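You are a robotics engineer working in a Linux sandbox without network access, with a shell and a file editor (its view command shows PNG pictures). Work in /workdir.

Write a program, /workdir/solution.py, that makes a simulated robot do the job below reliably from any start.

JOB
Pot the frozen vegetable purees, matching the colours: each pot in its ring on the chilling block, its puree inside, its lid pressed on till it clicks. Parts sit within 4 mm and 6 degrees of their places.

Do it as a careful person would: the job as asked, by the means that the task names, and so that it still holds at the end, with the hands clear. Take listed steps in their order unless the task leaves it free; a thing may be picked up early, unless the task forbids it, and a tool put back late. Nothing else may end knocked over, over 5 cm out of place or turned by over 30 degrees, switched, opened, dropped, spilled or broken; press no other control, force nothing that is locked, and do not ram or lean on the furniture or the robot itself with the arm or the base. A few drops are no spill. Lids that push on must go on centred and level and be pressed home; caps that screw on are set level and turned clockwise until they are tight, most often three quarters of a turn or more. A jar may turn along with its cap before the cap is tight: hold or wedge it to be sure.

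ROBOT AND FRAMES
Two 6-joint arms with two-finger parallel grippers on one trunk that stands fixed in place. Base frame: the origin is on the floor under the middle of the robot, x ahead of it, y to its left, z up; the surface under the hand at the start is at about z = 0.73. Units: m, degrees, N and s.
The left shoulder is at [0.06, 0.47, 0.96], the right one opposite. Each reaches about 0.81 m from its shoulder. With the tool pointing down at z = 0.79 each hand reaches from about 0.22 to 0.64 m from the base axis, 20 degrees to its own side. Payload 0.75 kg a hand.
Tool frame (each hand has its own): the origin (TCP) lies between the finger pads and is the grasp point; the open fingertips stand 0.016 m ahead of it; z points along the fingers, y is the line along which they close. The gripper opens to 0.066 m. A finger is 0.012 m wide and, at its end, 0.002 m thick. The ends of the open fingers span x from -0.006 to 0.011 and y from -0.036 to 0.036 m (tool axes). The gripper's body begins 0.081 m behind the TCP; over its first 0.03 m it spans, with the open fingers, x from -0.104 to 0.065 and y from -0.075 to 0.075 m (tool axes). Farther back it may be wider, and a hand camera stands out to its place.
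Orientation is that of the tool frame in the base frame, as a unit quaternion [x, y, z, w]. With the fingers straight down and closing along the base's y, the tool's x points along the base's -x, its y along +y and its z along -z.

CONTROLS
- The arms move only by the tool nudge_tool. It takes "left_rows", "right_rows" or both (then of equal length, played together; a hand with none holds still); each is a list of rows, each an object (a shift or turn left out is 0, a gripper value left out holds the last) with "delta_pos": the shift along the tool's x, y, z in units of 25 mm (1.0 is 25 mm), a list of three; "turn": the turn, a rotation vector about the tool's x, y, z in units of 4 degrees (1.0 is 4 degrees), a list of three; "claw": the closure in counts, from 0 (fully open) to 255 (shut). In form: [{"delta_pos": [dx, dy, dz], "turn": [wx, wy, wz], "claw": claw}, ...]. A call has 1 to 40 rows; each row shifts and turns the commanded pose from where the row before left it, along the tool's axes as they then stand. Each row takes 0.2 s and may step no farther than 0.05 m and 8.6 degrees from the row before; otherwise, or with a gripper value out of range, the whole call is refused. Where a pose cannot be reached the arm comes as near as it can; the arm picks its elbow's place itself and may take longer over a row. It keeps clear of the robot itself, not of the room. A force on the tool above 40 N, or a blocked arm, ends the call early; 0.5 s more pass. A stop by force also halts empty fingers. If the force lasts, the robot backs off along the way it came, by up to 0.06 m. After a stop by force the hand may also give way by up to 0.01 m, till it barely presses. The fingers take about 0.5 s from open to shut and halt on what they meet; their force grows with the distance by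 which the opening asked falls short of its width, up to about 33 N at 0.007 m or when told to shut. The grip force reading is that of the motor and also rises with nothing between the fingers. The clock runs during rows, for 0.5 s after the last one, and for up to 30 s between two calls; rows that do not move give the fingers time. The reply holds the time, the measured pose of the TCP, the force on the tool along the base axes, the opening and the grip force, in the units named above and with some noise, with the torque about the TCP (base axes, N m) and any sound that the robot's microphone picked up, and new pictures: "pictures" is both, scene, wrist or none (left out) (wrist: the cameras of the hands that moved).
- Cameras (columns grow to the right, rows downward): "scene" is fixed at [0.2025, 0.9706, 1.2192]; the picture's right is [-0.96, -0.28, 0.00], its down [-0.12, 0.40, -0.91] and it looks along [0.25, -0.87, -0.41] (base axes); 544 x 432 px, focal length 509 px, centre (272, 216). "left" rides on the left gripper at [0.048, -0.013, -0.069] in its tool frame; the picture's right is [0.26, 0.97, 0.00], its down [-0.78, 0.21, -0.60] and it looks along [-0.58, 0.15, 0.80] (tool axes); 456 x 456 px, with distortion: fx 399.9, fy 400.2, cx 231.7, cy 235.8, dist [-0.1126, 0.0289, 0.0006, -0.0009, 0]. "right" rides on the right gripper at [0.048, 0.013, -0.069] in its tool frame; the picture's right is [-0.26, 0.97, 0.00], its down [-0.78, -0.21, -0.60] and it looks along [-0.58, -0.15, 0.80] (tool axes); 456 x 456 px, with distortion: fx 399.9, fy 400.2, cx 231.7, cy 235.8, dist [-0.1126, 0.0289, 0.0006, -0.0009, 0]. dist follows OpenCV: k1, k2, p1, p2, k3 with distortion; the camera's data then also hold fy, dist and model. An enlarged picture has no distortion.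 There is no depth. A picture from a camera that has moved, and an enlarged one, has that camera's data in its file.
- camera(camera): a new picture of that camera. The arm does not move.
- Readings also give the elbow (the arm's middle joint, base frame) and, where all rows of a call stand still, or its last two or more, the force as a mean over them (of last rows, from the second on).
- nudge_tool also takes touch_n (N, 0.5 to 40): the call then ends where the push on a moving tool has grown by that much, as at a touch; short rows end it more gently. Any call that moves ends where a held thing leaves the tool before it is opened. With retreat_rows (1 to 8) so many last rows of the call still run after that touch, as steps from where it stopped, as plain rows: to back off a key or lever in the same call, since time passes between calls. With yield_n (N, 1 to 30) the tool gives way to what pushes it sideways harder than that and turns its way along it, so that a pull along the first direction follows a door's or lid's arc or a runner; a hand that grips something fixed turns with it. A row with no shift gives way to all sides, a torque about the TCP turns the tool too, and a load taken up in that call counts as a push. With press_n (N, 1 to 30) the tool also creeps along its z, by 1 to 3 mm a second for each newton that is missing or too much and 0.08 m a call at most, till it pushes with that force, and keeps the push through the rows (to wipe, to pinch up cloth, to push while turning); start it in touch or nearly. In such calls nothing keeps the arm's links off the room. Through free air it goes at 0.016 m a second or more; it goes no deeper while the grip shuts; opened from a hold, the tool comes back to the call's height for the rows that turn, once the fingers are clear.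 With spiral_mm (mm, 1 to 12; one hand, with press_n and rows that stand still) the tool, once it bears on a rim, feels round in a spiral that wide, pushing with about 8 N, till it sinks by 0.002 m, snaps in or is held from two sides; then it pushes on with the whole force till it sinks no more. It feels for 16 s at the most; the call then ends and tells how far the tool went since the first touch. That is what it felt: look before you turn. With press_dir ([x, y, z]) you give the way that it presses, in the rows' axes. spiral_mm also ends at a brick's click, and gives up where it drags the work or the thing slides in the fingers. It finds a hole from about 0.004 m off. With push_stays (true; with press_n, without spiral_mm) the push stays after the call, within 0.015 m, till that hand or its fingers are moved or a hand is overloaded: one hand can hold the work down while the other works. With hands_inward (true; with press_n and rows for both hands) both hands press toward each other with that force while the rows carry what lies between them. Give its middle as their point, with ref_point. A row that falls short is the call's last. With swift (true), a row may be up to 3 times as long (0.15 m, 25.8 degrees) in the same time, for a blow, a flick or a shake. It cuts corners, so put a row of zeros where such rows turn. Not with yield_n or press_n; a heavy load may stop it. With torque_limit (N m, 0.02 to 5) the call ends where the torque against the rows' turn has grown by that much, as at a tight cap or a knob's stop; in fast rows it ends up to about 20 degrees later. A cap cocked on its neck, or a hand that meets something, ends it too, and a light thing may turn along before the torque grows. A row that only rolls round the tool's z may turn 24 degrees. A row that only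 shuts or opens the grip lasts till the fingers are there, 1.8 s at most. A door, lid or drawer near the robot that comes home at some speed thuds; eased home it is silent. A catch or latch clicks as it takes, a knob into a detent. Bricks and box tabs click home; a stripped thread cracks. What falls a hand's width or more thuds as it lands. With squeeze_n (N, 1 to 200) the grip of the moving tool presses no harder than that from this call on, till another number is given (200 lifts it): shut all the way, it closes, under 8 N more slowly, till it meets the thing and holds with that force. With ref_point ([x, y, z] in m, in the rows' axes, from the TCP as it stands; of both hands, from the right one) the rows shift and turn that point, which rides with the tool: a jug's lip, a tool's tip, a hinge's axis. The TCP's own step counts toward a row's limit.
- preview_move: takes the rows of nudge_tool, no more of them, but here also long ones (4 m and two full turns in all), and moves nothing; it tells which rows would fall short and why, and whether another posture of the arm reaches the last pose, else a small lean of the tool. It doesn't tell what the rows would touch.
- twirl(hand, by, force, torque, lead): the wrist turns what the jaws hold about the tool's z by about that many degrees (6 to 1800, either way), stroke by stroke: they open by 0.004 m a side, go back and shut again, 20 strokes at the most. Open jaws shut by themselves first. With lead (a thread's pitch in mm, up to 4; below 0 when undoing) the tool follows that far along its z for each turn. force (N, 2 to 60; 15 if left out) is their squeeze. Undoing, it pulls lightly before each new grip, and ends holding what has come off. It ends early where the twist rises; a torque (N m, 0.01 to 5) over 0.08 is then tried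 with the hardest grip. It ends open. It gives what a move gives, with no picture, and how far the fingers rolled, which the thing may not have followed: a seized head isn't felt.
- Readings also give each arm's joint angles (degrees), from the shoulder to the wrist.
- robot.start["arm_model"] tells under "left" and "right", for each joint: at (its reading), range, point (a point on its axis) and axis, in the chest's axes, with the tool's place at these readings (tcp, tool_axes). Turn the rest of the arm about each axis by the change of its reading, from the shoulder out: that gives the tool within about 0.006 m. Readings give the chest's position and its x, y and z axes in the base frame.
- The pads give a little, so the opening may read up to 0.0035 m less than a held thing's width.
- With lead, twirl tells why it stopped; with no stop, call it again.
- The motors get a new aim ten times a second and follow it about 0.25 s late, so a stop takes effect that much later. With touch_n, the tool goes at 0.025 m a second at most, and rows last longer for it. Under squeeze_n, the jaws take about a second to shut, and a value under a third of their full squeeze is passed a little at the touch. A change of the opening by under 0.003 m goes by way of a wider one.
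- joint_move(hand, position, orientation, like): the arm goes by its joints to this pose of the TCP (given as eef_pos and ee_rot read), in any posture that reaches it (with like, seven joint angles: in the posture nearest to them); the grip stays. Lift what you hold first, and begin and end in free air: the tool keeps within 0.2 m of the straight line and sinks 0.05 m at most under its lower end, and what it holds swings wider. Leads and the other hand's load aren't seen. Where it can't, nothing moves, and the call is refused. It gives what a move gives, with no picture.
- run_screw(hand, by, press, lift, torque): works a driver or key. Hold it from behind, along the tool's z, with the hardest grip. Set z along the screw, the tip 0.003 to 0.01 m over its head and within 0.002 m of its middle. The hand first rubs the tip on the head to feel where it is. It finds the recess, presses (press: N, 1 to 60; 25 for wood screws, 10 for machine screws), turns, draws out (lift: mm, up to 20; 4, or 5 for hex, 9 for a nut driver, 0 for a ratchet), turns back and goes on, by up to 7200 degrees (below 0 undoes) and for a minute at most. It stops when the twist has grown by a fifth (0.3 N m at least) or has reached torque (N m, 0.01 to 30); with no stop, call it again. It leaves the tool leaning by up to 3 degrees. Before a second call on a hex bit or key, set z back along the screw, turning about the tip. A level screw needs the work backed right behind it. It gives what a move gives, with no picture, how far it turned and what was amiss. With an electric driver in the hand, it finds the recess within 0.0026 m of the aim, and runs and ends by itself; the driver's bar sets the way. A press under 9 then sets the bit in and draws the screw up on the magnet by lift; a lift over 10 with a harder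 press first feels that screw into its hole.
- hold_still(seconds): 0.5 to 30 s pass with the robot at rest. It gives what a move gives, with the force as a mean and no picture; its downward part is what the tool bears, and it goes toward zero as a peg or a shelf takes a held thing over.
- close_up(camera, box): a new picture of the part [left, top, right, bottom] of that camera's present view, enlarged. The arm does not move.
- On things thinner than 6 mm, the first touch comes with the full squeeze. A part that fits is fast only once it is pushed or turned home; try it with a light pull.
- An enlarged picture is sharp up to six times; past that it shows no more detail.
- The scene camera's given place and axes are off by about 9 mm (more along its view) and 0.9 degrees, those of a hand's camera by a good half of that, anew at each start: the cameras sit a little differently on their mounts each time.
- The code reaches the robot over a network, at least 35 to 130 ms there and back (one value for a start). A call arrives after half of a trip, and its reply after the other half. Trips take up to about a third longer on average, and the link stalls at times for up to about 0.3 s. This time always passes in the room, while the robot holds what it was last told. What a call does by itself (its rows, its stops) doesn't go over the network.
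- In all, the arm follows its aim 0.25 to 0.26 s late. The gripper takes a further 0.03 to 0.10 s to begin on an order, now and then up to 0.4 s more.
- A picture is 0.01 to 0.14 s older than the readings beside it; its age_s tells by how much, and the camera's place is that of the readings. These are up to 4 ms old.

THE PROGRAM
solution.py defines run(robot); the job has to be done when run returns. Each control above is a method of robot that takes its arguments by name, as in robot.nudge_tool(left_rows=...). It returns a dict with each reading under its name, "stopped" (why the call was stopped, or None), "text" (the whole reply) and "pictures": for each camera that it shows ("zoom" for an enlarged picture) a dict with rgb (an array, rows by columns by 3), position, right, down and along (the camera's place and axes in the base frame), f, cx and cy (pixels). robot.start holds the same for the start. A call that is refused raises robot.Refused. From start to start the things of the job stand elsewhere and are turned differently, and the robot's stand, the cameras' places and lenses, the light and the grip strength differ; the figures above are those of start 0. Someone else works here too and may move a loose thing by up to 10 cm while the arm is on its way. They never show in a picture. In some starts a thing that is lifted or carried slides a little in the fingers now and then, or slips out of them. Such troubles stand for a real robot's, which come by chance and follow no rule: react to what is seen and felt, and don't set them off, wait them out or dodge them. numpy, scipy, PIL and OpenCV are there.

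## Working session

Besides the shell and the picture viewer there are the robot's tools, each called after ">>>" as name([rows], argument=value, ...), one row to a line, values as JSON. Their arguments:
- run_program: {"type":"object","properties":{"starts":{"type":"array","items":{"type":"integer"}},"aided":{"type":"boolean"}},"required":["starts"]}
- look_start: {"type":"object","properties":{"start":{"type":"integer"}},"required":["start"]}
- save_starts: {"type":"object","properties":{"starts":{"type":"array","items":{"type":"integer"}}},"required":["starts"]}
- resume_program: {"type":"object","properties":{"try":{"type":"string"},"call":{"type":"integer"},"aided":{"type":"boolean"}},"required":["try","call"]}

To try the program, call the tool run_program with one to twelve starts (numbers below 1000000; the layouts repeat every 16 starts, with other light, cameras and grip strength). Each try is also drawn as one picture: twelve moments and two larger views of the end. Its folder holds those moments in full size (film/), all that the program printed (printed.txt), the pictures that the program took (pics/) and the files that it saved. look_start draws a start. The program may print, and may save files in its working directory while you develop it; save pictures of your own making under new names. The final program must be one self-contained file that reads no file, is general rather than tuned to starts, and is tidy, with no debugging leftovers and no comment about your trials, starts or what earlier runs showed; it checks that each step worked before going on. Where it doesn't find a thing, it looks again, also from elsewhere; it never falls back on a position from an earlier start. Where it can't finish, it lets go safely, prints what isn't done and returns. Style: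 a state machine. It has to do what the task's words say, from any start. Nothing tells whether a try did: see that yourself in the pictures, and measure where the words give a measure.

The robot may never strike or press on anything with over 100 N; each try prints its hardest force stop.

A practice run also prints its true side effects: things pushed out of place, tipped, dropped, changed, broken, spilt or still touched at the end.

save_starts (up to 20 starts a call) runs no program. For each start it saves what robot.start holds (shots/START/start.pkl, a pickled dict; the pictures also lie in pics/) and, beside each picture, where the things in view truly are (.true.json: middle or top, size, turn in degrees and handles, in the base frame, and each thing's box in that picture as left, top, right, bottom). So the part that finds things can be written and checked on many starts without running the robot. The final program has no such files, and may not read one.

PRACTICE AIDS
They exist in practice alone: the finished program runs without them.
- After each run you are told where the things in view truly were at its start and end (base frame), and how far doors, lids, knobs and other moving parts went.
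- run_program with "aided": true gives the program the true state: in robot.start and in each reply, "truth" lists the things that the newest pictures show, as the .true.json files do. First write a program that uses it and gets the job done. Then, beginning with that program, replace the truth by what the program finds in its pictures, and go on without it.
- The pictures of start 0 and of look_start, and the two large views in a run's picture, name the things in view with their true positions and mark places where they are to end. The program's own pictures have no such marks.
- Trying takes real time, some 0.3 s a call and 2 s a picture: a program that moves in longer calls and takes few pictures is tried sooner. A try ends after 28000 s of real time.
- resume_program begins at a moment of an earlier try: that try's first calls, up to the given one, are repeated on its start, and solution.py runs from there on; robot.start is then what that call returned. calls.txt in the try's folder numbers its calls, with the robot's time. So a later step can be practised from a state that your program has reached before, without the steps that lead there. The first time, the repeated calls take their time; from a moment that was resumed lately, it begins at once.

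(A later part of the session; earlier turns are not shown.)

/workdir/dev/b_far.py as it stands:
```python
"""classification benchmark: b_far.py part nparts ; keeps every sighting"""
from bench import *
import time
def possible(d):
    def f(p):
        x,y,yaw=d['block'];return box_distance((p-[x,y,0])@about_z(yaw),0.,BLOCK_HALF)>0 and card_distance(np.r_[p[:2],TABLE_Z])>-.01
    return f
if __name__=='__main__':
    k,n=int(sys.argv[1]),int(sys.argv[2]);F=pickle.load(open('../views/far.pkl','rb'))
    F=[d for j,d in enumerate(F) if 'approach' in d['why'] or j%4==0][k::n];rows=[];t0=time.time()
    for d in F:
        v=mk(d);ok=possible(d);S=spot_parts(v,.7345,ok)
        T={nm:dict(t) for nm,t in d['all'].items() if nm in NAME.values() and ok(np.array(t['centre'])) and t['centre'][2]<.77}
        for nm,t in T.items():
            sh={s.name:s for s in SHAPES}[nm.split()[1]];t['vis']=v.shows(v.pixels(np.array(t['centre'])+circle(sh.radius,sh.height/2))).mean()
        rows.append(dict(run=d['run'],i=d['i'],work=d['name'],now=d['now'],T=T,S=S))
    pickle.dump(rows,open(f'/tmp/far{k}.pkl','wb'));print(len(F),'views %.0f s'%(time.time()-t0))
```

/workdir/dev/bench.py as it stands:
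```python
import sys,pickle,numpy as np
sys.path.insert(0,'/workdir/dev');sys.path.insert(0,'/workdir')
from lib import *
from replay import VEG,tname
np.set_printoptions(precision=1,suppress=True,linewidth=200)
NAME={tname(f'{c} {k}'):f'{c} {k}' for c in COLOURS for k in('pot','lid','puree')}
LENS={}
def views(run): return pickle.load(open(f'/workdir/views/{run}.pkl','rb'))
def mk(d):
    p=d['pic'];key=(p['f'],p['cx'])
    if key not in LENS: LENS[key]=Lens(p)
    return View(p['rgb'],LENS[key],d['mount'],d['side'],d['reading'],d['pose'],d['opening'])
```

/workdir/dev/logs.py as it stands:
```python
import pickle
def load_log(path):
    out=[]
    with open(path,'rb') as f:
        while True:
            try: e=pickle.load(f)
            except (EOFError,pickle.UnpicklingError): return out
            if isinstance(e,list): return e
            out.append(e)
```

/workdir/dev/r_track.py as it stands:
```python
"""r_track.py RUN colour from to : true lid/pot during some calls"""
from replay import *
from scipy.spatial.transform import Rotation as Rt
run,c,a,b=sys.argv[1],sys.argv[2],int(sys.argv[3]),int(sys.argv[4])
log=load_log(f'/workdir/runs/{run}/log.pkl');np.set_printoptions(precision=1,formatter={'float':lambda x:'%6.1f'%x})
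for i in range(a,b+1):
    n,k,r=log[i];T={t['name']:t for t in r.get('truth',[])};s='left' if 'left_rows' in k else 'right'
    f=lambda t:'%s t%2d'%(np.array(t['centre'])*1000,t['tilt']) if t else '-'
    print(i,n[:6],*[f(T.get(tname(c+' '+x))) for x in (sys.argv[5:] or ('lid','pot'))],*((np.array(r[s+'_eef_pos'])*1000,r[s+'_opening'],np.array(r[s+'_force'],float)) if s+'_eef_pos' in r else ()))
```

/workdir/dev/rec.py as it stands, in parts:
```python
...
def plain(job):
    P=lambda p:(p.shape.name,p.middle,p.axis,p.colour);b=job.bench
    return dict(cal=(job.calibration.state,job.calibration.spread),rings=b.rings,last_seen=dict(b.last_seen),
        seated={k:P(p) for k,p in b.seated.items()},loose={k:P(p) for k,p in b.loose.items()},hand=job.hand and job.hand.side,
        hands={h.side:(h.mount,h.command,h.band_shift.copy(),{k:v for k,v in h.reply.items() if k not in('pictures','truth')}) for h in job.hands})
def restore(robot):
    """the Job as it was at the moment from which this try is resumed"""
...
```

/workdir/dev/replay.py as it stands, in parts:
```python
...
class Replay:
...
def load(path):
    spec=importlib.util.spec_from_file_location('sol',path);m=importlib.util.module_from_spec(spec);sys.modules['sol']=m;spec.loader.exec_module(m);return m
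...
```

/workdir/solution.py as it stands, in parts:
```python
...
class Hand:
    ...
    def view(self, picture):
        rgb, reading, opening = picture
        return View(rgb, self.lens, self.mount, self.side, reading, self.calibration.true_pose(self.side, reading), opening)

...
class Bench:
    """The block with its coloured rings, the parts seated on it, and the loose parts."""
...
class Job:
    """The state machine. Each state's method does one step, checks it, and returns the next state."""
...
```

```bash
cd /workdir; cat runs/021_start43/notes.txt | cut -c1-200 | head -220
```

```text
[0] resumed 020_start43 347
[5] plan red lid [ 0.487 -0.176  0.747] [ 2.5 -1.3  3.3] tilt 7.55 right 6.70 lean 30.00 116.55 True
[7]   hover [-0.619  0.489 -0.339] 0.78
[8]   steps 1
[9]   down [-0.   0.7  1.7] [21.4 52.7 73.8 38.  66.9 63.7]
[12]   hold [ 0.1 -0.4  1.4] 5.69 0.91
[14]   hold [ 0.3  0.5 -2. ] 0.48 0.86
[14]   block 0.06 1.00 0.26 [-0.118 -0.191  0.361]
[16]   hold [ 0.048 -0.022  0.007] 0.48 0.90
[16]   block 0.07 1.00 0.56 [-0.058 -0.092  0.093]
[22]   steps 6
[22] lined [ 0.3 -0.7  2.5] [ 42.8  59.3  53.1  43.8  49.6 103.1]
[24] lower [ 1.4 -1.8  8.2] [1.2, 0.1, 0.7]
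[28] lower [ 1.1 -0.5  1.5] [0.0, 0.4, 1.1]
[29]   hold [-0.5 -0.5  2. ] 0.44 0.92
[29]   centre [ 1.4  2.8 -0. ]
[30]   centre [-1.   1.5 -0. ]
[31]   centre [-1.3  1.1 -0. ]
[32]   centre [-1.2  1.  -0. ]
[33]   centre [-1.3  0.6 -0. ]
[39]   block 0.18 0.97 0.25 [-0.2  0.2  1.9]
[39] confirm red lid [-0.7  1.2 -1.2] 0.60 0.80
[43]   steps 3
[44]   touch [-1.   1.4  1.1]
[45] pushed 1 [ 1.6  2.3 -0.4] [-0.1, 1.4, 18.8] [ 49.1  55.5  59.6  21.9  34.6 138.5]
[49]   block 0.18 1.00 0.14 [-0.034  0.321  0.62 ]
[49] confirm red lid [-0.4 -2.  -0.1] 0.17 0.77
[51] plan green lid [ 0.312 -0.377  0.74 ] [-0.236 -0.553  0.014] tilt 0.00 right 1.87 lean 18.00 92.25 True
[53]   hover [0.575 0.867 0.108] 0.88
[55]   steps 2
[57]   down [ 2.6 -1.1  0.7] [  7.1  19.4 140.7  42.4  27.5  53.6]
[60]   hold [0.193 0.032 0.608] 0.37 0.94
[62]   hold [-0.121 -0.067  0.134] 0.29 0.87
[62]   block 0.10 1.00 0.42 [ 0.334 -0.311  0.427]
[64]   hold [-0.016  0.024  0.055] 0.31 0.77
[64]   block 0.10 1.00 0.78 [ 0.053 -0.074 -0.965]
[66]   steps 2
[66] lined [ 0.1 -0.7 -1.7] [ 53.7  49.6  65.4  16.9  47.8 133.1]
[68] lower [ 1.9 -1.3  2.8] [-1.3, -1.9, 5.2]
[72] lower [ 0.9 -1.   1.7] [-3.3, -3.7, 6.8]
[73]   hold [ 0.1 -0.2  1.2] 0.50 0.81
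[73]   centre [-0.301 -0.294 -0.   ]
[78]   block 0.22 0.98 0.27 [ 0.3  0.2 -1.7]
[78] confirm green lid [-0.8 -0.3  1.7] 26.86 0.79
[80]   block 0.23 0.99 1.45 [-0.047  0.269  0.385]
[80] confirm green lid [-0.1 -0.3  3.4] 24.10 0.78
[80] !!! green lid, verify: it does not sit in its place
[87] plan green lid [0.39  0.06  0.784] [ 0.292  0.469 -0.593] tilt 13.23 left 0.32 lean 26.00 -83.17 True
[89]   hover [-0.5 -1.4 -0.1] 0.79
[90]   steps 1
[92]   down [0.5 0.2 1.9] [ -49.7   39.3   83.5   -7.4   47.8 -138.4]
[95]   hold [-0.378 -0.196  0.242] 0.39 0.84
[97]   hold [-0.235  0.143  0.343] 0.22 0.89
[97]   block 0.09 1.00 0.21 [-0.04  -0.232 -0.116]
[99]   hold [-0.016  0.046  0.057] 0.19 0.90
[99]   block 0.08 1.00 0.51 [ 0.058 -0.142  0.283]
[100]   steps 1
[100] lined [1.  0.  2.9] [-42.   34.1  97.2 -44.3  37.5 -91.3]
[102] lower [-0.4  0.1  3.7] [-2.0, 4.2, 6.4]
[107] lower [ 0.4  1.6 -0.8] [-0.2, 2.3, 10.4]
[108]   hold [ 1.9  0.2 -4.2] 13.11 0.91
[108]   centre [-0.372  0.146 -0.   ]
[113]   block 0.18 1.00 0.33 [ 0.4 -0.3  1.2]
[113] confirm green lid [-2.8 -0.  -2. ] 0.18 0.76
[116]   steps 2
[118]   touch [-1.3 -1.   1.6]
[119] pushed 1 [ 0.4 -1.3  0.1] [0.7, -1.2, 20.1] [-44.   37.4  91.  -32.9  42.  -93.9]
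[123]   block 0.19 1.00 0.03 [-0.011 -0.21  -0.471]
[123] confirm green lid [-1.4  3.7  0.6] 0.23 0.73
[127] plan orange lid [ 0.619 -0.241  0.749] [ 1.7 -0.8  8.2] tilt 0.00 right 1.59 lean 18.00 44.27 True
[130]   hover [ 0.459 -0.487 -0.021] 0.91
[131]   steps 1
[133]   down [-0.7 -0.6  2.1] [ 20.7  53.4  64.5   6.6  48.1 151.8]
[136]   hold [-0.364 -0.055  0.66 ] 0.44 0.85
[138]   hold [ 0.032  0.024 -0.147] 0.53 0.86
[140]   hold [-0.042 -0.038  0.157] 0.43 0.88
[141]   steps 1
[141] lined [-0.6 -0.8  1. ] [ 63.3  40.9  81.6   8.8  36.3 154.1]
[143] lower [ 0.7 -0.3  3.2] [-1.0, -3.6, 2.9]
[145] lower [0.6 1.7 0.1] [-1.0, -0.3, 1.6]
[146]   hold [-0.05   0.019  0.098] 0.18 0.86
[146]   centre [-0.8  1.6 -0. ]
[147]   centre [-0.4  1.1 -0. ]
[148]   centre [-0.288 -0.154 -0.   ]
[153]   block 0.18 1.00 0.44 [-0.2  0.6 -2.2]
[153] confirm orange lid [ 0.8 -0.5  2.1] 0.18 0.80
[156]   steps 2
[157]   touch [-0.6 -0.9 -1.6]
[158] pushed 1 [ 0.7  0.1 -3.8] [1.7, 3.7, 18.5] [ 59.1  45.5  76.1  25.9  43.3 114.3]
[162]   block 0.19 1.00 0.02 [-0.1  0.   1.2]
[162] confirm orange lid [ 0.5 -1.8  0.2] 0.01 0.87
[165] plan purple lid [ 0.605 -0.515  0.736] [ 2.6 -1.3 -0.5] tilt 0.00 right 1.58 lean 18.00 17.28 True
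[168]   hover [-1.6  0.7 -0.1] 0.84
[169]   steps 1
[172]   down [1.4 0.1 1.9] [ -6.4  44.6  85.5   9.6  35.8 147.7]
[175]   hold [ 1.7  0.1 -2.5] 0.54 0.89
[177]   hold [-0.079 -0.094  0.287] 0.15 0.88
[179]   hold [-0.005 -0.011  0.029] 0.18 0.85
[180]   steps 1
[180] lined [-0.3 -0.2  1.6] [ 41.8  49.4  65.3  20.7  52.6 120.1]
[182] lower [ 1.  -0.1  3. ] [-2.0, -1.4, 4.2]
[184] lower [-1.6 -0.3  0.1] [-0.5, -1.3, 2.2]
[185]   hold [-0.011 -0.05   0.045] 0.35 0.89
[185]   centre [-0.367  0.826 -0.   ]
[186]   centre [-0.273  0.935 -0.   ]
[187]   centre [-0.258  0.303 -0.   ]
[192]   block 0.13 1.00 0.07 [-0.287 -0.017  0.465]
[192] confirm purple lid [0.4 0.6 2. ] 0.05 0.78
[194]   steps 1
[195]   touch [-2.  -1.2 -2.1]
[196] pushed 1 [-1.  -0.6 -3.6] [1.8, 1.1, 18.7] [ 40.8  51.6  63.2  24.6  54.6 108.1]
[200]   block 0.13 1.00 0.02 [-0.186 -0.149 -0.551]
[200] confirm purple lid [-1.4 -1.2  0.7] 0.07 0.81
[202] plan white lid [ 0.633 -0.073  0.741] [-0.4 -1.8 -0.1] tilt 0.00 right 3.89 lean 38.00 46.73 True
[204]   hover [ 0.29   0.256 -0.32 ] 0.89
[206]   steps 2
[209]   down [-0.  -0.4  1.3] [ 33.   64.9  50.1  14.4  31.6 154.2]
[212]   hold [-0.364  0.065  0.234] 0.16 0.83
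[214]   hold [-0.146 -0.004 -0.037] 0.07 0.89
[214]   block 0.07 1.00 0.57 [ 0.38   0.196 -0.205]
[216]   hold [-0.036  0.01   0.063] 0.13 0.86
[216]   block 0.06 0.96 1.03 [ 0.193  0.009 -0.694]
[218]   steps 2
[218] lined [ 1.1 -0.5  0.7] [ 44.1  36.3 101.3  75.3  30.1  71.4]
[220] lower [-0.937 -0.725  0.698] [-0.1, -2.2, 3.4]
[222] lower [-0.4 -2.4  2.4] [0.7, -1.9, 6.0]
[223]   hold [-0.386 -0.264  0.017] 15.69 0.80
[223]   centre [ 0.1  1.7 -0. ]
[224]   centre [-1.   1.2 -0. ]
[225]   centre [-1.2  1.1 -0. ]
[226]   centre [-1.3  1.  -0. ]
[227]   centre [-1.5  0.3 -0. ]
[233]   block 0.17 0.93 0.14 [-0.027 -0.007 -0.389]
[233] confirm white lid [-1.5 -0.2  2. ] 17.62 0.75
[235]   block 0.17 0.97 1.01 [-0.218 -0.179  0.558]
[235] confirm white lid [-3.2 -0.8 -2.1] 12.23 0.73
[235] !!! white lid, verify: it does not sit in its place
[240] plan white lid [ 0.385 -0.024  0.784] [-1.3  0.7  0.4] tilt 13.93 right 0.21 lean 22.00 155.89 True
[242]   hover [ 0.767 -0.298 -0.949] 0.77
[244]   steps 2
[245]   down [ 1.5 -0.5  1.8] [43.9 51.3 65.1 28.2 68.  53. ]
[248]   hold [-0.276  0.088  0.229] 0.30 0.95
[250]   hold [-0.2 -0.4  1.3] 0.06 0.83
[250]   block 0.07 1.00 0.65 [-0.1 -0.3  1.5]
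[252]   hold [ 0.06   0.189 -0.359] 0.75 0.85
[252]   block 0.06 0.96 0.30 [ 0.005  0.023 -0.251]
[253]   steps 1
[253] lined [ 0.303 -0.163  0.381] [43.6 57.9 49.2 24.9 84.  72.8]
[254] lower [0.5 0.3 1.5] [-0.6, -1.5, 3.4]
[258] lower [-2.3 -0.7  1.6] [0.4, -2.0, 6.7]
[259]   hold [ 0.379  0.135 -0.747] 10.39 0.86
[259]   centre [ 0.847  0.737 -0.   ]
[260]   centre [-0.537  0.743 -0.   ]
[261]   centre [-1.1  0.6 -0. ]
[262]   centre [-0.911  0.698 -0.   ]
[263]   centre [-0.935  0.608 -0.   ]
[269]   block 0.22 0.99 0.21 [-0.1  0.1 -2.3]
[269] confirm white lid [ 1.3 -1.2  7.6] 18.80 0.73
[271]   block 0.21 0.99 0.28 [-0.123 -0.053 -0.065]
[271] confirm white lid [ 0.5 -1.2  5.5] 10.01 0.59
[271] !!! white lid, verify: it does not sit in its place
[276] plan white lid [ 0.389 -0.023  0.784] [ 1.2  0.7 -0.6] tilt 16.76 right 0.30 lean 26.00 61.65 True
[278]   hover [-0.4 -0.  -3.4] 0.73
[281]   steps 3
[282]   down [ 1.1 -0.7  1.2] [ 46.4  39.9  90.1  38.4  35.4 137.5]
[285]   hold [ 1.  -0.5 -2.3] 0.49 0.78
[287]   hold [ 0.872  0.782 -0.822] 0.83 0.76
[287]   block 0.07 1.00 0.29 [0.148 0.249 0.758]
[289]   hold [ 0.05  -0.066 -0.246] 0.66 0.87
[292]   steps 3
[292] lined [ 0.324  0.139 -0.834] [ 46.7  37.3  93.9  41.4  31.9 106. ]
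[294] lower [ 1.1 -1.   5. ] [-1.3, -2.5, 6.6]
[299] lower [ 0.2 -1.4  0.8] [0.7, -1.6, 10.2]
[300]   hold [ 2.2  0.  -3.2] 15.66 0.89
[300]   centre [-0.671  0.905 -0.   ]
[301]   centre [-2.9  0.4 -0. ]
[302]   centre [-2.  -0.9 -0. ]
[303]   centre [ 0.508  0.222 -0.   ]
[308]   block 0.15 0.92 0.40 [-0.4  0.1  1.7]
[308] confirm white lid [-1.1  0.9 -3.6] 3.93 0.85
[310]   steps 1
[312]   touch [1.2 1.2 3.8]
[313] pushed 1 [2.8 1.6 2.6] [1.5, 1.7, 19.8] [ 52.   36.7  94.1  16.6  23.8 155.4]
[317]   block 0.16 0.93 0.02 [ 0.116  0.078 -0.525]
[317] confirm white lid [-1.4 -1.5  0.2] 0.30 0.72
[319] plan yellow lid [ 0.737 -0.374  0.739] [-0.4 -0.5  5. ] tilt 0.00 right 3.07 lean 34.00 20.06 True
[321]   hover [-0.8 -0.1  1. ] 0.89
[323]   steps 2
[325]   down [-0.2  0.9 -2.5] [  6.8  63.5  51.8  10.6  34.7 157.8]
[328]   hold [-0.482 -0.004 -0.795] 0.11 0.92
[330]   hold [-0.1 -0.3  1.3] 0.87 0.89
[332]   hold [-0.088 -0.007  0.09 ] 0.43 0.87
[335]   steps 3
[335] lined [-0.688 -0.525 -0.228] [46.4 48.7 74.  39.1 73.2 64.1]
[336] lower [0.1 0.1 1.8] [-2.3, -3.4, 0.7]
[338] lower [-1.5 -0.9  0.2] [-4.5, -8.0, 4.3]
[339]   hold [ 0.125  0.072 -0.315] 7.06 0.90
[339]   centre [ 2.   1.8 -0. ]
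[340]   centre [ 0.6  1.3 -0. ]
[341]   centre [ 0.6  1.1 -0. ]
[342]   centre [ 0.6  1.  -0. ]
[343]   centre [-0.181 -0.031 -0.   ]
[348]   block 0.12 1.00 0.65 [ 0.497 -0.071 -0.551]
[348] confirm yellow lid [1.2 0.8 2. ] 0.11 0.78
[351]   steps 2
[352]   touch [-0.3 -0.6 -2. ]
[353] pushed 1 [ 0.  -1.3 -3.6] [1.9, -0.8, 20.2] [51.8 46.2 73.6 24.5 69.1 67.3]
[357]   block 0.12 0.98 0.05 [ 0.087 -0.117  0.017]
[357] confirm yellow lid [1.7 0.9 0.9] 0.12 0.83
[359]   block 0.13 1.00 0.80 [-0.3 -0.1  1.1]
[359] confirm red lid [-0.3 -2.   0. ] 0.16 0.79
[359] confirm green lid [-2.   3.2 -1.6] 0.05 0.79
[361]   block 0.17 1.00 0.66 [ 0.181 -0.058 -0.104]
[361] confirm orange lid [ 0.8 -1.8  0. ] 0.07 0.85
[363]   block 0.12 0.98 0.41 [-0.139  0.009 -0.102]
[363] confirm purple lid [-1.5 -1.   0.8] 0.06 0.81
[363] confirm white lid [-0.5 -1.5 -2.3] 10.44 0.62
[365]   block 0.15 0.98 0.65 [ 0.002 -0.049  0.111]
[365] confirm white lid [-2.2 -1.1 -4. ] 0.28 0.89
[365] confirm yellow lid [2.2 1.3 0.2] 0.26 0.76
```

View /workdir/v/a.png

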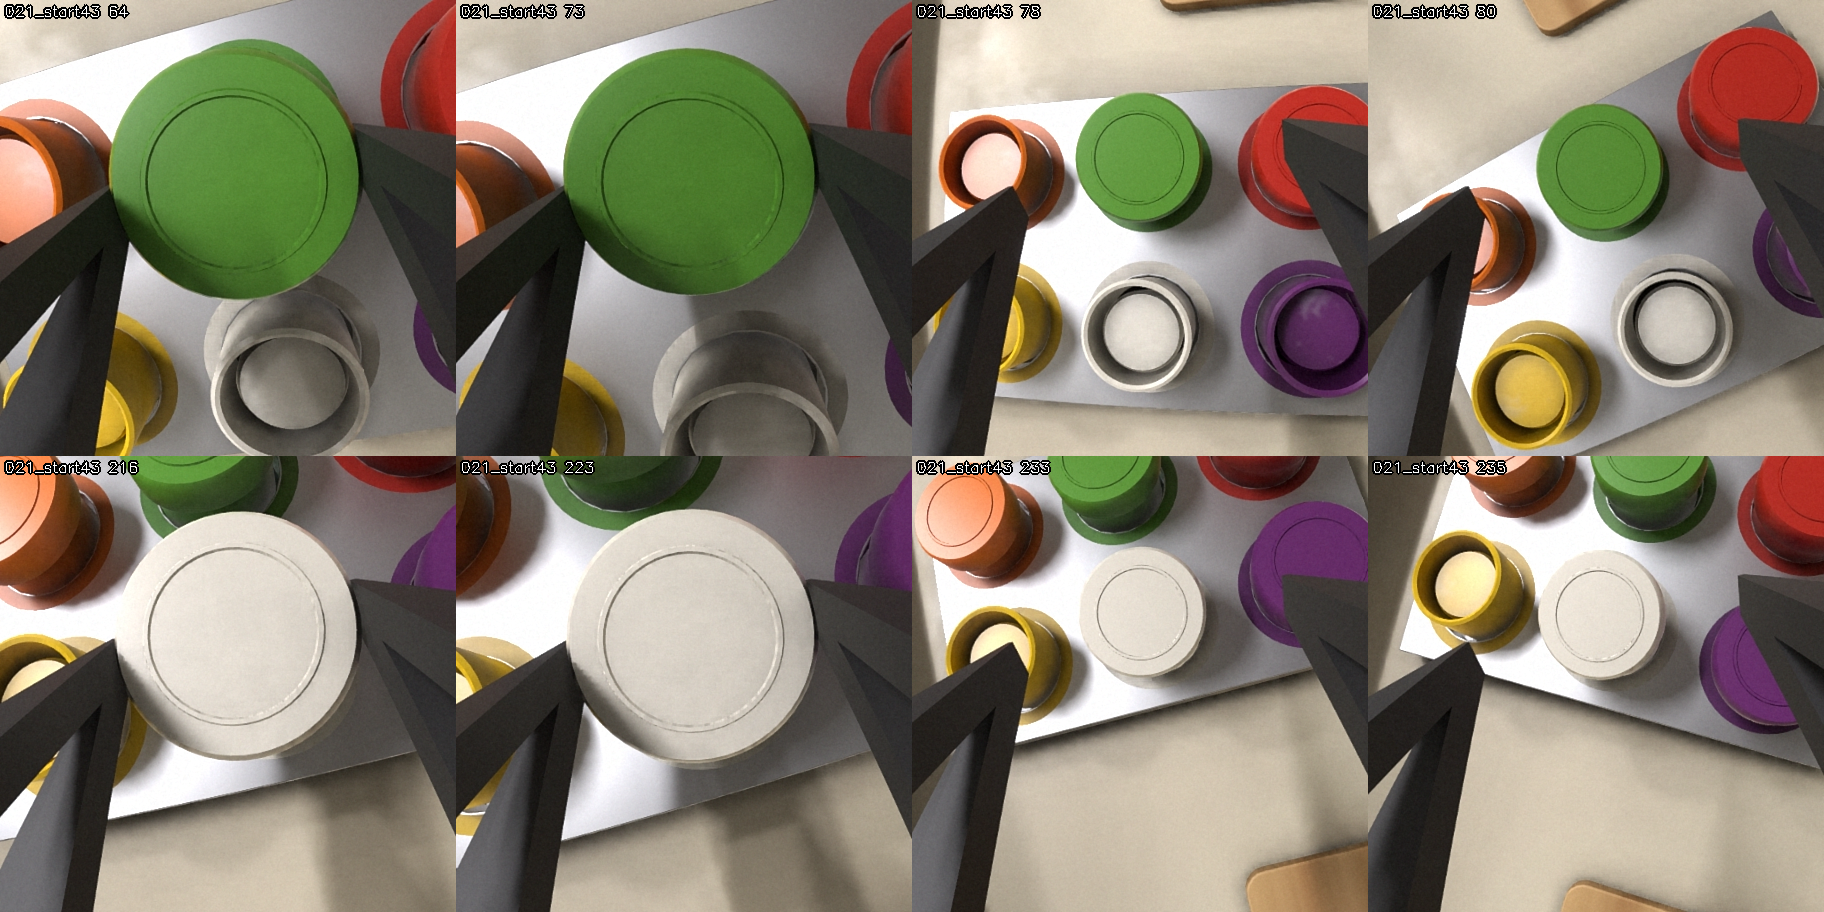

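```bash
cd /workdir/dev; python3 r_track.py 021_start43 green 62 80;  python3 r_track.py 021_start43 white 214 235; python3 r_track.py 021_start43 white 250 271; python3 r_belief.py 021_start43
```

```text
62 camera [ 378.0   52.0  817.0] t 7 [ 383.0   59.0  758.0] t 0
63 nudge_ [ 382.0   49.0  799.0] t 7 [ 383.0   59.0  758.0] t 0 [ 379.9   38.5  802.4] 0.056 [   0.5    1.0    2.4]
64 camera [ 382.0   49.0  799.0] t 7 [ 383.0   59.0  758.0] t 0
65 nudge_ [ 384.0   50.0  795.0] t 8 [ 383.0   59.0  758.0] t 0 [ 382.0   39.8  798.8] 0.056 [   0.5    1.4    1.7]
66 nudge_ [ 383.0   50.0  793.0] t 7 [ 383.0   59.0  758.0] t 0 [ 380.8   39.8  796.8] 0.056 [  -2.1   -2.7    1.4]
67 nudge_ [ 383.0   52.0  786.0] t 7 [ 383.0   61.0  758.0] t 0 [ 381.0   41.1  790.2] 0.056 [  -4.6   -8.6    5.1]
68 nudge_ [ 383.0   53.0  787.0] t 8 [ 384.0   62.0  758.0] t 1 [ 381.8   42.4  790.2] 0.056 [  -1.3   -1.9    5.2]
69 nudge_ [ 382.0   58.0  787.0] t 8 [ 382.0   62.0  759.0] t 4 [ 379.9   47.2  790.5] 0.056 [  -2.6   -4.8    8.4]
70 nudge_ [ 383.0   58.0  785.0] t 9 [ 383.0   61.0  758.0] t 1 [ 380.6   47.3  788.3] 0.056 [  -1.6   -1.7    6.5]
71 nudge_ [ 383.0   58.0  785.0] t 9 [ 383.0   61.0  758.0] t 1 [ 381.0   47.3  788.1] 0.056 [  -2.9   -3.8    8.8]
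72 nudge_ [ 383.0   57.0  781.0] t14 [ 383.0   60.0  758.0] t 0 [ 381.2   46.1  785.0] 0.056 [  -3.3   -3.7    6.8]
73 camera [ 383.0   57.0  781.0] t14 [ 383.0   60.0  758.0] t 0
74 nudge_ [ 384.0   57.0  781.0] t14 [ 383.0   60.0  758.0] t 0 [ 381.5   46.3  784.9] 0.056 [  -2.3   -1.7    1.4]
75 nudge_ [ 384.0   57.0  781.0] t14 [ 383.0   60.0  758.0] t 0 [ 381.8   46.2  784.9] 0.0659 [   2.7    3.1   -0.8]
76 nudge_ [ 384.0   57.0  781.0] t14 [ 383.0   60.0  758.0] t 0 [ 383.0   46.7  845.0] 0.0659 [   1.2    1.8   -3.9]
77 nudge_ [ 384.0   57.0  781.0] t14 [ 383.0   60.0  758.0] t 0 [ 396.7   16.6  865.7] 0.0659 [   5.6    6.7   -1.8]
78 camera [ 384.0   57.0  781.0] t14 [ 383.0   60.0  758.0] t 0
79 nudge_ [ 384.0   57.0  781.0] t14 [ 383.0   60.0  758.0] t 0 [ 377.6   19.3  869.4] 0.0659 [   4.4    4.5   -3.0]
80 camera [ 384.0   57.0  781.0] t14 [ 383.0   60.0  758.0] t 0
214 camera - [ 380.0  -24.0  758.0] t 0
215 nudge_ - [ 380.0  -24.0  758.0] t 0 [ 368.2  -33.4  807.4] 0.0566 [  -1.3    0.1    2.3]
216 camera - [ 380.0  -24.0  758.0] t 0
217 nudge_ - [ 380.0  -24.0  758.0] t 0 [ 370.4  -34.9  801.4] 0.0566 [   1.3    1.3    1.4]
218 nudge_ - [ 380.0  -24.0  758.0] t 0 [ 369.9  -34.3  799.6] 0.0566 [   1.1    0.7    2.5]
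219 nudge_ - [ 380.0  -23.0  758.0] t 1 [ 369.1  -32.9  793.0] 0.0566 [  -0.8   -0.6    5.1]
220 nudge_ - [ 381.0  -23.0  758.0] t 0 [ 369.3  -34.1  789.1] 0.0566 [  -0.1   -2.2    3.4]
221 nudge_ - [ 381.0  -22.0  758.0] t 0 [ 369.9  -29.8  787.6] 0.0564 [  -0.8   -3.4    8.0]
222 nudge_ - [ 382.0  -22.0  758.0] t 0 [ 370.5  -27.8  787.0] 0.0562 [   0.7   -1.9    6.0]
223 camera - [ 382.0  -22.0  758.0] t 0
224 nudge_ - [ 381.0  -23.0  758.0] t 1 [ 369.5  -28.5  787.1] 0.0562 [   0.9    2.2    3.2]
225 nudge_ - [ 381.0  -23.0  758.0] t 1 [ 369.4  -28.7  787.1] 0.0562 [   1.0    0.9    3.0]
226 nudge_ - [ 381.0  -23.0  758.0] t 1 [ 369.3  -28.8  787.0] 0.0562 [   1.0    2.5    4.4]
227 nudge_ - [ 381.0  -24.0  758.0] t 1 [ 369.1  -29.5  786.8] 0.0562 [  -1.8    0.5    5.1]
228 nudge_ - [ 381.0  -24.0  758.0] t 1 [ 369.2  -29.5  786.9] 0.0562 [  -1.0   -1.5    6.4]
229 nudge_ - [ 381.0  -24.0  758.0] t 0 [ 369.2  -29.3  787.1] 0.0562 [   0.2    0.1   -0.3]
230 nudge_ - [ 381.0  -24.0  758.0] t 0 [ 369.8  -28.6  787.9] 0.0659 [   0.6    1.5   -1.3]
231 nudge_ - [ 381.0  -24.0  758.0] t 0 [ 370.4  -29.6  845.6] 0.0659 [   1.2   -0.2   -2.5]
232 nudge_ - [ 381.0  -24.0  758.0] t 0 [ 380.5  -66.0  867.4] 0.0659 [   2.5    2.6   -3.3]
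233 camera - [ 381.0  -24.0  758.0] t 0
234 nudge_ - [ 381.0  -24.0  758.0] t 0 [ 401.4  -60.7  867.3] 0.0659 [  -6.2   -4.5    0.6]
235 camera - [ 381.0  -24.0  758.0] t 0
250 camera - [ 380.0  -23.0  758.0] t 0
251 nudge_ - [ 380.0  -23.0  758.0] t 0 [ 393.2  -36.4  808.4] 0.0564 [  -0.6   -0.6    2.3]
252 camera - [ 380.0  -23.0  758.0] t 0
253 nudge_ - [ 380.0  -23.0  758.0] t 0 [ 393.3  -37.4  801.9] 0.0564 [  -2.6   -2.4    1.7]
254 nudge_ - [ 380.0  -23.0  758.0] t 1 [ 392.4  -37.3  792.0] 0.0564 [  -0.6   -1.5    3.4]
255 nudge_ - [ 380.0  -22.0  759.0] t 2 [ 392.4  -36.7  789.4] 0.0562 [  -4.9   -6.2    4.8]
256 nudge_ - [ 380.0  -22.0  758.0] t 1 [ 392.1  -35.9  789.3] 0.0562 [  -0.8   -2.5    6.0]
257 nudge_ - [ 380.0  -22.0  758.0] t 1 [ 391.9  -35.9  789.2] 0.0562 [  -1.0   -2.2    6.4]
258 nudge_ - [ 380.0  -22.0  758.0] t 0 [ 391.4  -35.4  788.1] 0.0562 [   0.4   -2.0    6.7]
259 camera - [ 380.0  -22.0  758.0] t 0
260 nudge_ - [ 380.0  -22.0  758.0] t 0 [ 390.1  -35.4  788.1] 0.0562 [   1.2   -1.2    6.2]
261 nudge_ - [ 380.0  -23.0  758.0] t 0 [ 389.7  -35.5  788.4] 0.0562 [  -3.4   -4.6    5.2]
262 nudge_ - [ 380.0  -23.0  758.0] t 0 [ 389.8  -35.4  788.2] 0.0562 [   1.4    1.1    5.9]
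263 nudge_ - [ 380.0  -23.0  758.0] t 0 [ 389.8  -35.5  788.2] 0.0562 [   1.0    1.3    5.5]
264 nudge_ - [ 380.0  -23.0  758.0] t 0 [ 389.9  -35.5  788.2] 0.0562 [   1.6    2.1    6.7]
265 nudge_ - [ 381.0  -23.0  758.0] t 0 [ 390.6  -35.5  788.3] 0.0562 [   0.6    0.6    1.5]
266 nudge_ - [ 381.0  -23.0  758.0] t 0 [ 391.0  -35.4  789.6] 0.0659 [  -6.5   -6.7    1.5]
267 nudge_ - [ 381.0  -23.0  758.0] t 0 [ 392.0  -35.4  845.6] 0.0659 [   0.4   -0.4   -3.2]
268 nudge_ - [ 381.0  -23.0  758.0] t 0 [ 346.4  -10.7  882.0] 0.0659 [   0.1   -1.5    1.6]
269 camera - [ 381.0  -23.0  758.0] t 0
270 nudge_ - [ 381.0  -23.0  758.0] t 0 [ 345.3  -31.4  881.4] 0.0659 [   0.3    6.3   -3.2]
271 camera - [ 381.0  -23.0  758.0] t 0
021_start43 22 red lid       r held [  1.5  -6.0   1.8] pot [  2.3  -6.4   1.6] block [  1.9  -5.7] rel [ -0.7   0.4   0.2] tilt 8 7
021_start43 66 green lid     r held [  2.5  -5.3   1.2] pot [ -0.7  -5.1   1.2] block [  2.4  -5.8] rel [  3.2  -0.2  -0.0] tilt 8 7
021_start43 100 green lid     l held [ -2.4   5.7   1.8] pot [ -0.5   7.5   1.2] block [ -2.9   5.8] rel [ -2.0  -1.8   0.6] tilt 8 7
021_start43 141 orange lid    r held [  2.7  -4.7   2.0] pot [  2.6  -6.1   1.3] block [  3.0  -5.9] rel [  0.1   1.3   0.7] tilt 8 7
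lid 4 rel [  0.1  -0.1   0.4] [  1.9   1.1   0.3] pot-block [ -0.2   0.4] [  2.0   0.9]
```

```bash
cd /workdir/dev; grep -n "green\|  pot\|puree \[" ../runs/020_start43/notes.txt | head -40 | cut -c1-200; diff ../src_020/e_bench.py ../src/e_bench.py; ls ../runs | cut -c1-3 | uniq -c
```

```text
26:[74] plan green pot [0.428 0.469 0.759] [ 0.58  -0.208  0.565] tilt 13.16 left 0.04 lean 26.00 -32.13 True
40:[95] confirm green pot [ 0.8 -0.6  1.5] 0.56 0.91
105:[201] plan red puree [0.479 0.302 0.754] [ 1.9 -0.9  1.2] tilt 0.00 left 0.00 lean 26.00 -73.83 True
119:[220] puree [0.472 0.06  0.76 ] 0.96 [([0.0, 0.0], 0.93)]
120:[225] plan green puree [ 0.337 -0.299  0.744] [ 0.116  0.479 -0.723] tilt 0.00 right 0.12 lean 26.00 83.78 True
134:[243] puree [0.388 0.058 0.759] 0.48 [([-2.0, 4.0], 0.95)]
135:[245] plan orange puree [ 0.369 -0.123  0.745] [1.1 1.2 1.4] tilt 0.00 right 0.01 lean 26.00 90.34 True
149:[274] puree [0.307 0.064 0.759] 0.91 [([0.0, 0.0], 0.97)]
150:[279] plan purple puree [0.321 0.403 0.745] [2.  2.8 7.1] tilt 0.00 left 0.24 lean 26.00 -86.38 True
164:[297] puree [ 0.469 -0.022  0.759] 0.89 [([-2.0, 2.0], 0.9), ([3.0, 0.0], 0.83)]
165:[302] plan white puree [ 0.486 -0.316  0.754] [1.2 1.  0.6] tilt 0.00 right 0.00 lean 26.00 81.93 True
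179:[321] puree [ 0.386 -0.022  0.759] 0.93 [([0.0, 1.0], 0.95)]
180:[326] plan yellow puree [0.566 0.104 0.745] [ 0.2  0.2 -1.5] tilt 0.00 left 0.08 lean 30.00 -87.88 True
194:[347] puree [ 0.306 -0.019  0.758] 0.86 [([1.0, 0.0], 0.95)]
224:[422] plan green lid [ 0.312 -0.377  0.74 ] [-0.246 -0.435  0.202] tilt 0.00 right 1.84 lean 18.00 92.27 True
399:[888] confirm green lid [ 0.4 -1.2 -0.5] 0.17 0.79
37a38,42
>     def shift_pot(self, colour, shift):
>         """Moves a pot as it is known, and its puree with it."""
>         for name in {name_of(POT, colour), name_of(PUREE, colour)} & set(self.seated):
>             self.seated[name].middle = self.seated[name].middle + shift * [1, 1, 0]
> 
41,42c46
<         shift = (self.rings[colour] - 0.6 * pot.middle - 0.4 * puree.middle) * [1, 1, 0]
<         pot.middle, puree.middle = pot.middle + shift, puree.middle + shift
---
>         self.shift_pot(colour, self.rings[colour] - 0.6 * pot.middle - 0.4 * puree.middle)
53c57
<     def track_block(self, view, hidden=(), start=None):
---
>     def track_block(self, view, start=None, least=0.6):
55c59
<         bare = view.without(part.body(0.002) for part in [*self.parts(), *hidden])
---
>         bare = view.without(part.body(0.002) for part in self.parts())
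64,65c68,69
<         note("  block", fit.seen["rings"], fit.support["rings"], surprise)
<         if fit.support["rings"] < 0.6 or surprise > 150:
---
>         note("  block", fit.seen["rings"], fit.support["rings"], surprise, (fit.values - expected)[6:] * 1000)
>         if fit.support["rings"] < least or surprise > 150:
77a82
>         known = self.calibration.state.copy(), self.calibration.spread.copy()
80c85,88
<         return self.track_block(view, start=guess)
---
>         found = self.track_block(view, guess, 0.75 if anew else 0.6)
>         if not found:
>             self.calibration.state, self.calibration.spread = known
>         return found
124a133,141
>     def measure_pot(self, view, colour):
>         """Notes afresh where an open pot stands in its ring, with any puree. False if it does not show there."""
>         known = self.goal(POT, colour, POT.seat_z)
>         sighting = find_part(view, replace(known, shape=FILLED_POT), 0.005, least=0.45)
>         if sighting is not None:
>             note("  pot", (sighting.part.middle - known.middle) * 1000, sighting.quality)
>             self.shift_pot(colour, (sighting.part.middle - known.middle) @ self.block_pose[1])
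>         return sighting is not None
> 
129,130c146
<             pot = find_part(view, replace(self.goal(POT, colour, POT.seat_z), shape=FILLED_POT), 0.005, least=0.45)
<             if pot is None:
---
>             if not self.measure_pot(view, colour):
132d147
<             self.seat(replace(pot.part, shape=POT))
136c151
<             note("puree", pot.part.middle, pot.quality, [(np.round((place - seat.top)[:2] * 1000, 1).tolist(), round(float(score), 2)) for place, score in peaks[:2]])
---
>             note("puree", [(np.round((place - seat.top)[:2] * 1000, 1).tolist(), round(float(score), 2)) for place, score in peaks[:2]])
144c159
<         seated = flat_distance(part.middle, seat.middle) < 0.004 and abs(part.middle[2] - seat.middle[2]) < 0.005
---
>         seated = flat_distance(part.middle, seat.middle) < 0.0045 and abs(part.middle[2] - seat.middle[2]) < 0.005
      1 002
      1 003
      1 004
      3 005
      1 006
      1 007
      8 008
      1 009
      1 010
      1 011
      1 012
      2 013
      4 014
      1 015
     12 016
      4 017
     12 018
      1 019
     12 020
      1 021
```

```bash
cd /workdir/dev; grep -h "\] puree \[" ../runs/0{16,18,20}_*/notes.txt | awk '{for(i=1;i<=NF;i++) if($i ~ /\]$/ && i>2){print $(i+1); break}}' | sort -n | awk '{a[NR]=$1}END{for(i=1;i<=NR;i++) if(i<30||i%15==0) printf "%s ",a[i]; print NR}'; grep "\] puree \[" ../runs/0{16,18,20}_*/notes.txt | awk '{for(i=1;i<=NF;i++) if($i ~ /\]$/ && i>2){ if ($(i+1)<0.75) print; break}}' | cut -c1-160; cat t_pu4.py; cat m.py 2>/dev/null || cat ../m.py
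```

```text
0.46 0.48 0.64 0.74 0.74 0.77 0.77 0.77 0.78 0.79 0.80 0.80 0.82 0.82 0.82 0.82 0.83 0.83 0.83 0.84 0.84 0.84 0.84 0.84 0.84 0.84 0.85 0.86 0.86 0.86 0.89 0.90 0.91 0.93 0.93 0.94 0.95 142
../runs/016_start11/notes.txt:[240] puree [0.387 0.058 0.759] 0.46 [([-3.0, 0.0], 0.92), ([2.0, 1.0], 0.89)]
../runs/016_start13/notes.txt:[258] puree [ 0.377 -0.     0.759] 0.74 [([-2.0, 1.0], 0.91), ([4.0, 1.0], 0.86)]
../runs/016_start2/notes.txt:[260] puree [ 0.601 -0.061  0.759] 0.74 [([2.0, -2.0], 0.89)]
../runs/020_start39/notes.txt:[344] puree [0.467 0.004 0.759] 0.64 [([0.0, 4.0], 0.96)]
../runs/020_start43/notes.txt:[243] puree [0.388 0.058 0.759] 0.48 [([-2.0, 4.0], 0.95)]
from show import *
from aimset import PP
np.set_printoptions(precision=2)
O={}
for run in ('016_start5','016_start9','016_start0','016_start10','016_start11','016_start13'):
    V=views(run)
    for i,d in V.items():
        if not d['name'].endswith('puree'): continue
        t={t['name']:t for t in d['truth']}.get(tname(d['name']))
        if not t or d['why'].startswith('observe/look'): continue
        v=mk(d);g=Part(PUREE,np.array(t['centre']))
        if d['held']: g=Part(PUREE,*d['held']).moved(v.pose)
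        elif t['tilt']>2: continue
        s=find_part(v,g,.014,least=0)
        O.setdefault(d['why'],[]).append(np.r_[s.quality,s.fit.evidence,(s.part.middle-t['centre'])[2]*1000])
for k,A in O.items(): A=np.array(A);print(k,len(A),'q',np.sort(A[:,0])[:5],np.median(A[:,0]).round(2),'ev',np.sort(A[:,1])[:3],'z',np.median(A[:,2]).round(1),A[:,2].std().round(1))
import sys,numpy as np
from PIL import Image
def mosaic(files,out,cols=3,scale=1.0):
    ims=[Image.open(f).convert('RGB') if isinstance(f,str) else Image.fromarray(f) for f in files]
    w=max(i.width for i in ims);h=max(i.height for i in ims)
    rows=(len(ims)+cols-1)//cols
    M=Image.new('RGB',(w*min(cols,len(ims)),h*rows))
    for k,i in enumerate(ims): M.paste(i,(w*(k%cols),h*(k//cols)))
    if scale!=1: M=M.resize((int(M.width*scale),int(M.height*scale)),Image.LANCZOS)
    M.save(out)
if __name__=='__main__':
    mosaic(sys.argv[4:],sys.argv[1],int(sys.argv[2]),float(sys.argv[3]))
```

```bash
cd /workdir/dev; cat show.py aimset.py | head -90
```

```text
"""show.py set run:i:name ... -> v/a.png with the fits of every shape near that thing"""
from bench import *
from b_far import possible
from m import mosaic
def draw(v,part,fit=None,c=None,S=3,H=75):
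    c=v.pixels(part.middle) if c is None else c;x,y=int(c[0])-H,int(c[1])-H
    im=cv2.warpAffine(np.clip(v.rgb*1.15,0,255).astype(np.uint8),np.array([[S,0,-x*S],[0,S,-y*S]],float),(2*H*S,2*H*S),flags=cv2.INTER_CUBIC)
    if part is not None:
        R=swing(UP,part.axis)
        for nm,(p,_) in shape_curves(part.shape,R.T@(v.eye-part.foot)).items():
            for u in (v.pixels(part.points(p))-[x,y])*S: cv2.circle(im,(int(u[0]),int(u[1])),1,{'outline':(0,255,255),'mark':(255,0,255)}.get(nm,(0,255,0)),-1)
    return im
def label(im,s):
    cv2.putText(im,s,(4,16),0,.5,(0,0,0),3);cv2.putText(im,s,(4,16),0,.5,(255,255,255),1);return im
if __name__=='__main__':
    F={(d['run'][-1],d['i']):d for d in pickle.load(open(f'../views/{sys.argv[1]}.pkl','rb'))};ims=[]
    for a in sys.argv[2:]:
        r,i,nm=a.split(':');d=F[r,int(i)];v=mk(d);t=d['all'][nm.replace('_',' ')];c=np.array(t['centre'])
        S=[s for s in spot_parts(v,.7345,lambda p:flat_distance(p,c)<.03)]
        for s in sorted(S,key=lambda s:-s.merit)[:2]: ims.append(label(draw(v,s.part,c=v.pixels(c)),'%s t%d: %s m%.2f t%.0f'%(a,t['tilt'],s.part.shape.name,s.merit,s.part.tilt/DEG)))
    mosaic(ims,'../v/a.png',4,.85)
from bench import *
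from m import mosaic
SH={s.name:s for s in SHAPES};PP=lambda p:Part(SH[p[0]],*p[1:])
def aims(run): return pickle.load(open(f'/workdir/views/aim_{run}.pkl','rb'))
def bench_of(d):
    c=Calibration();c.state,c.spread=d['cal'];b=Bench(c);b.rings=d['rings'];b.seated={k:PP(p) for k,p in d['seated'].items()};b.loose={k:PP(p) for k,p in d['loose'].items()};return b
def overlay(v,b,parts,S=2):
    im=cv2.resize(np.clip(v.rgb*1.2,0,255).astype(np.uint8),None,fx=S,fy=S,interpolation=cv2.INTER_CUBIC)
    def dots(P,c):
        for u in v.pixels(P)*S+(S-1)/2: cv2.circle(im,(int(round(u[0])),int(round(u[1]))),1,c,-1)
    for c in RING_CENTRES:
        for r in(RING_INNER,RING_OUTER): dots(on_block(b.calibration.block,c+circle(r,0,60)),(0,255,255))
    for part in parts:
        for nm,(p,_) in shape_curves(part.shape,swing(UP,part.axis).T@(v.eye-part.foot)).items(): dots(part.points(p),(255,0,255))
    return im
if __name__=='__main__':
    D={d['i']:d for d in aims(sys.argv[1])};ims=[]
    for i in sys.argv[2:]:
        d=D[int(i)];v=mk(d);b=bench_of(d);H=[PP(p) for p in d['hidden']];b.track_block(v,H);ims.append(overlay(v,b,[PP(d['held']).moved(v.pose)] if d['held'] else H))
    mosaic(ims,'../v/a.png',2,.9)
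```

```bash
cd /workdir/dev; cat bench.py; cat > conf_dump.py <<'E'
"""conf_dump.py RUN.. -> views/conf_RUN.pkl : every view passed to confirm"""
from replay import *
import rec;rec.np=np
def go(run):
    log=load_log(f'/workdir/runs/{run}/log.pkl');m=load(f'/workdir/runs/{run}/solution.py');m.print=m.note=lambda *a,**k:None
    r=Replay(log);out=[];job=m.Job(r) if log[0][2]['time']<1 else m.restore(r);old=m.Bench.confirm
    def confirm(b,view,shape,colour):
        i=r.i
        while log[i][0]!='camera': i-=1
        d=rec.plain(job);d.pop('hands');pic=log[i][2]['pictures'][view.side]
        import copy
        out.append(copy.deepcopy(dict(d,run=run,i=i,shape=shape.name,colour=colour,pic=pic,side=view.side,mount=view.mount,reading=view.reading,pose=view.pose,opening=view.opening,truth={t['name']:t for t in log[i][2].get('truth',[])})))
        return old(b,view,shape,colour)
    m.Bench.confirm=confirm
    try: job.run()
    except End as e: print(run,e)
    pickle.dump(out,open(f'/workdir/views/conf_{run}.pkl','wb'));print(run,len(out))
for run in sys.argv[1:]: go(run)
E
ls ../runs | grep '^0\(16\|21\)' | xargs -P2 -n1 python3 conf_dump.py 2>&1 | tail -30
```

```text
import sys,pickle,numpy as np
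sys.path.insert(0,'/workdir/dev');sys.path.insert(0,'/workdir')
from lib import *
from replay import VEG,tname
np.set_printoptions(precision=1,suppress=True,linewidth=200)
NAME={tname(f'{c} {k}'):f'{c} {k}' for c in COLOURS for k in('pot','lid','puree')}
LENS={}
def views(run): return pickle.load(open(f'/workdir/views/{run}.pkl','rb'))
def mk(d):
    p=d['pic'];key=(p['f'],p['cx'])
    if key not in LENS: LENS[key]=Lens(p)
    return View(p['rgb'],LENS[key],d['mount'],d['side'],d['reading'],d['pose'],d['opening'])
Still running in the background as job /tmp/bash_jobs.1000/1277581fd268 (pid 8567).
```

```bash
cd /workdir/runs; grep "!!!" 0{16,17,18,20,21}_*/notes.txt | sed 's/.*!!! //' | sed -E 's/^(red|green|orange|purple|white|yellow) //' | sort | uniq -c | sort -rn | head -50; grep "left the fingers\|does not show between" 0{1,2}*/notes.txt | cut -c1-150; cat /tmp/bash_jobs.1000/1277581fd268/stdout; ls ../views
```

```text
     48 lid, press: enough
     45 lid, carry: it cannot be set down as it is held
     25 lid, press: it did not click
     24 lid, aim: the block is not where it was
     22 All six pots are filled and their lids have clicked.
     19 lid, find_block: the block does not show
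     11 pot, grasp: it does not show under the hand
     10 lid, search: it is nowhere to be seen
     10 Not done: red lid, green lid, orange lid, purple lid, white lid, yellow lid
      8 pot, insert: it does not go down all the way
      4 puree, grasp: it does not show under the hand
      4 pot, grasp: the fingers did not close on it
      4 lid, approach: it is not where it was
      3 lid, verify: it does not sit in its place
      3 blocked purple puree [0.802 0.266 0.735] [0. 0. 1.]
      3 Not done: orange lid
      2 puree, grasp: the part has left the fingers
      2 puree, grasp: stopped in row 8 (left hand): the held thing left the tool; the commanded pose is now the measured one
      2 puree, aim: the part does not show between the fingers
      2 pot, search: it is nowhere to be seen
      2 pot, grasp: the fingers met something on the way down
      2 pot, approach: it is not where it was
      2 lid, inspect: the block is not where it was
      2 lid, grasp: it does not show under the hand
      2 lid, aim: hold
      2 blocked orange lid [ 0.423 -0.127  0.74 ] [-0. -0. -1.]
      1 puree, search: stopped in row 4 (right hand): the arm was blocked (upper arm on something outside); the commanded pose is now the measured one
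      1 puree, carry: stopped in row 8 (right hand): the held thing left the tool; the commanded pose is now the measured one
      1 puree, aim: the block is not where it was
      1 pot, aim: stopped in row 6 (left hand): the held thing left the tool; the commanded pose is now the measured one
      1 lid, recover: stopped in row 1 (right hand): the force on the tool passed its limit at 40 N (the readings are from after the stop); the commanded pose is now the measured one
      1 lid, aim: the hand would not line up
      1 lid, aim: stopped in row 5 (left hand): the force on the tool passed its limit at 41 N (the readings are from after the stop); the commanded pose is now the measured one
      1 blocked yellow lid [0.665 0.053 0.743] [ 0.376 -0.076  0.924]
      1 blocked yellow lid [ 0.527 -0.175  0.749] [-0. -0. -1.]
      1 blocked purple puree [0.802 0.267 0.736] [0. 0. 1.]
      1 blocked purple puree [0.802 0.266 0.736] [0. 0. 1.]
      1 blocked purple puree [0.799 0.267 0.746] [0. 0. 1.]
      1 blocked purple puree [0.797 0.268 0.745] [0. 0. 1.]
      1 blocked purple lid [ 0.506 -0.094  0.749] [-0. -0. -1.]
      1 blocked orange lid [0.525 0.072 0.75 ] [-0. -0. -1.]
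      1 blocked orange lid [ 0.423 -0.126  0.74 ] [-0. -0. -1.]
      1 blocked orange lid [ 0.421 -0.126  0.74 ] [-0. -0. -1.]
      1 Not done: white pot, white puree, orange lid, white lid, yellow lid
      1 Not done: red lid, green lid, purple lid, white lid, yellow lid
      1 Not done: red lid, green lid, orange lid, white lid, yellow lid
      1 Not done: purple puree, orange lid, purple lid
      1 Not done: purple lid, yellow lid
      1 Not done: green lid, orange lid, purple lid, white lid, yellow lid
011_start4/notes.txt:[100] !!! green pot, set_down: the part does not show between the fingers
011_start4/notes.txt:[269] !!! green puree, set_down: the part does not show between the fingers
014_start0/notes.txt:[527] !!! purple puree, grasp: the part has left the fingers
014_start7/notes.txt:[709] !!! orange lid, set_down: the part does not show between the fingers
014_start7/notes.txt:[713] !!! orange lid, set_down: the part does not show between the fingers
014_start7/notes.txt:[717] !!! orange lid, set_down: the part does not show between the fingers
014_start7/notes.txt:[721] !!! orange lid, set_down: the part does not show between the fingers
014_start7/notes.txt:[725] !!! orange lid, set_down: the part does not show between the fingers
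014_start7/notes.txt:[729] !!! orange lid, set_down: the part does not show between the fingers
014_start7/notes.txt:[733] !!! orange lid, set_down: the part does not show between the fingers
016_start0/notes.txt:[322] !!! purple puree, grasp: the part has left the fingers
016_start0/notes.txt:[339] !!! purple puree, aim: the part does not show between the fingers
016_start11/notes.txt:[252] !!! orange puree, aim: the part does not show between the fingers
016_start12/notes.txt:[447] !!! yellow puree, grasp: the part has left the fingers
import sys,pickle,numpy as np
sys.path.insert(0,'/workdir/dev');sys.path.insert(0,'/workdir')
from lib import *
from replay import VEG,tname
np.set_printoptions(precision=1,suppress=True,linewidth=200)
NAME={tname(f'{c} {k}'):f'{c} {k}' for c in COLOURS for k in('pot','lid','puree')}
LENS={}
def views(run): return pickle.load(open(f'/workdir/views/{run}.pkl','rb'))
def mk(d):
    p=d['pic'];key=(p['f'],p['cx'])
    if key not in LENS: LENS[key]=Lens(p)
    return View(p['rgb'],LENS[key],d['mount'],d['side'],d['reading'],d['pose'],d['opening'])
016_start0.pkl
016_start10.pkl
016_start11.pkl
016_start13.pkl
016_start5.pkl
016_start9.pkl
aim_016_start0.pkl
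aim_016_start10.pkl
aim_016_start11.pkl
aim_016_start13.pkl
aim_016_start5.pkl
aim_016_start9.pkl
conf_016_start0.pkl
conf_016_start1.pkl
conf_016_start10.pkl
conf_016_start11.pkl
conf_016_start12.pkl
conf_016_start13.pkl
far.pkl
held.pkl
hover.pkl
seat.pkl
```

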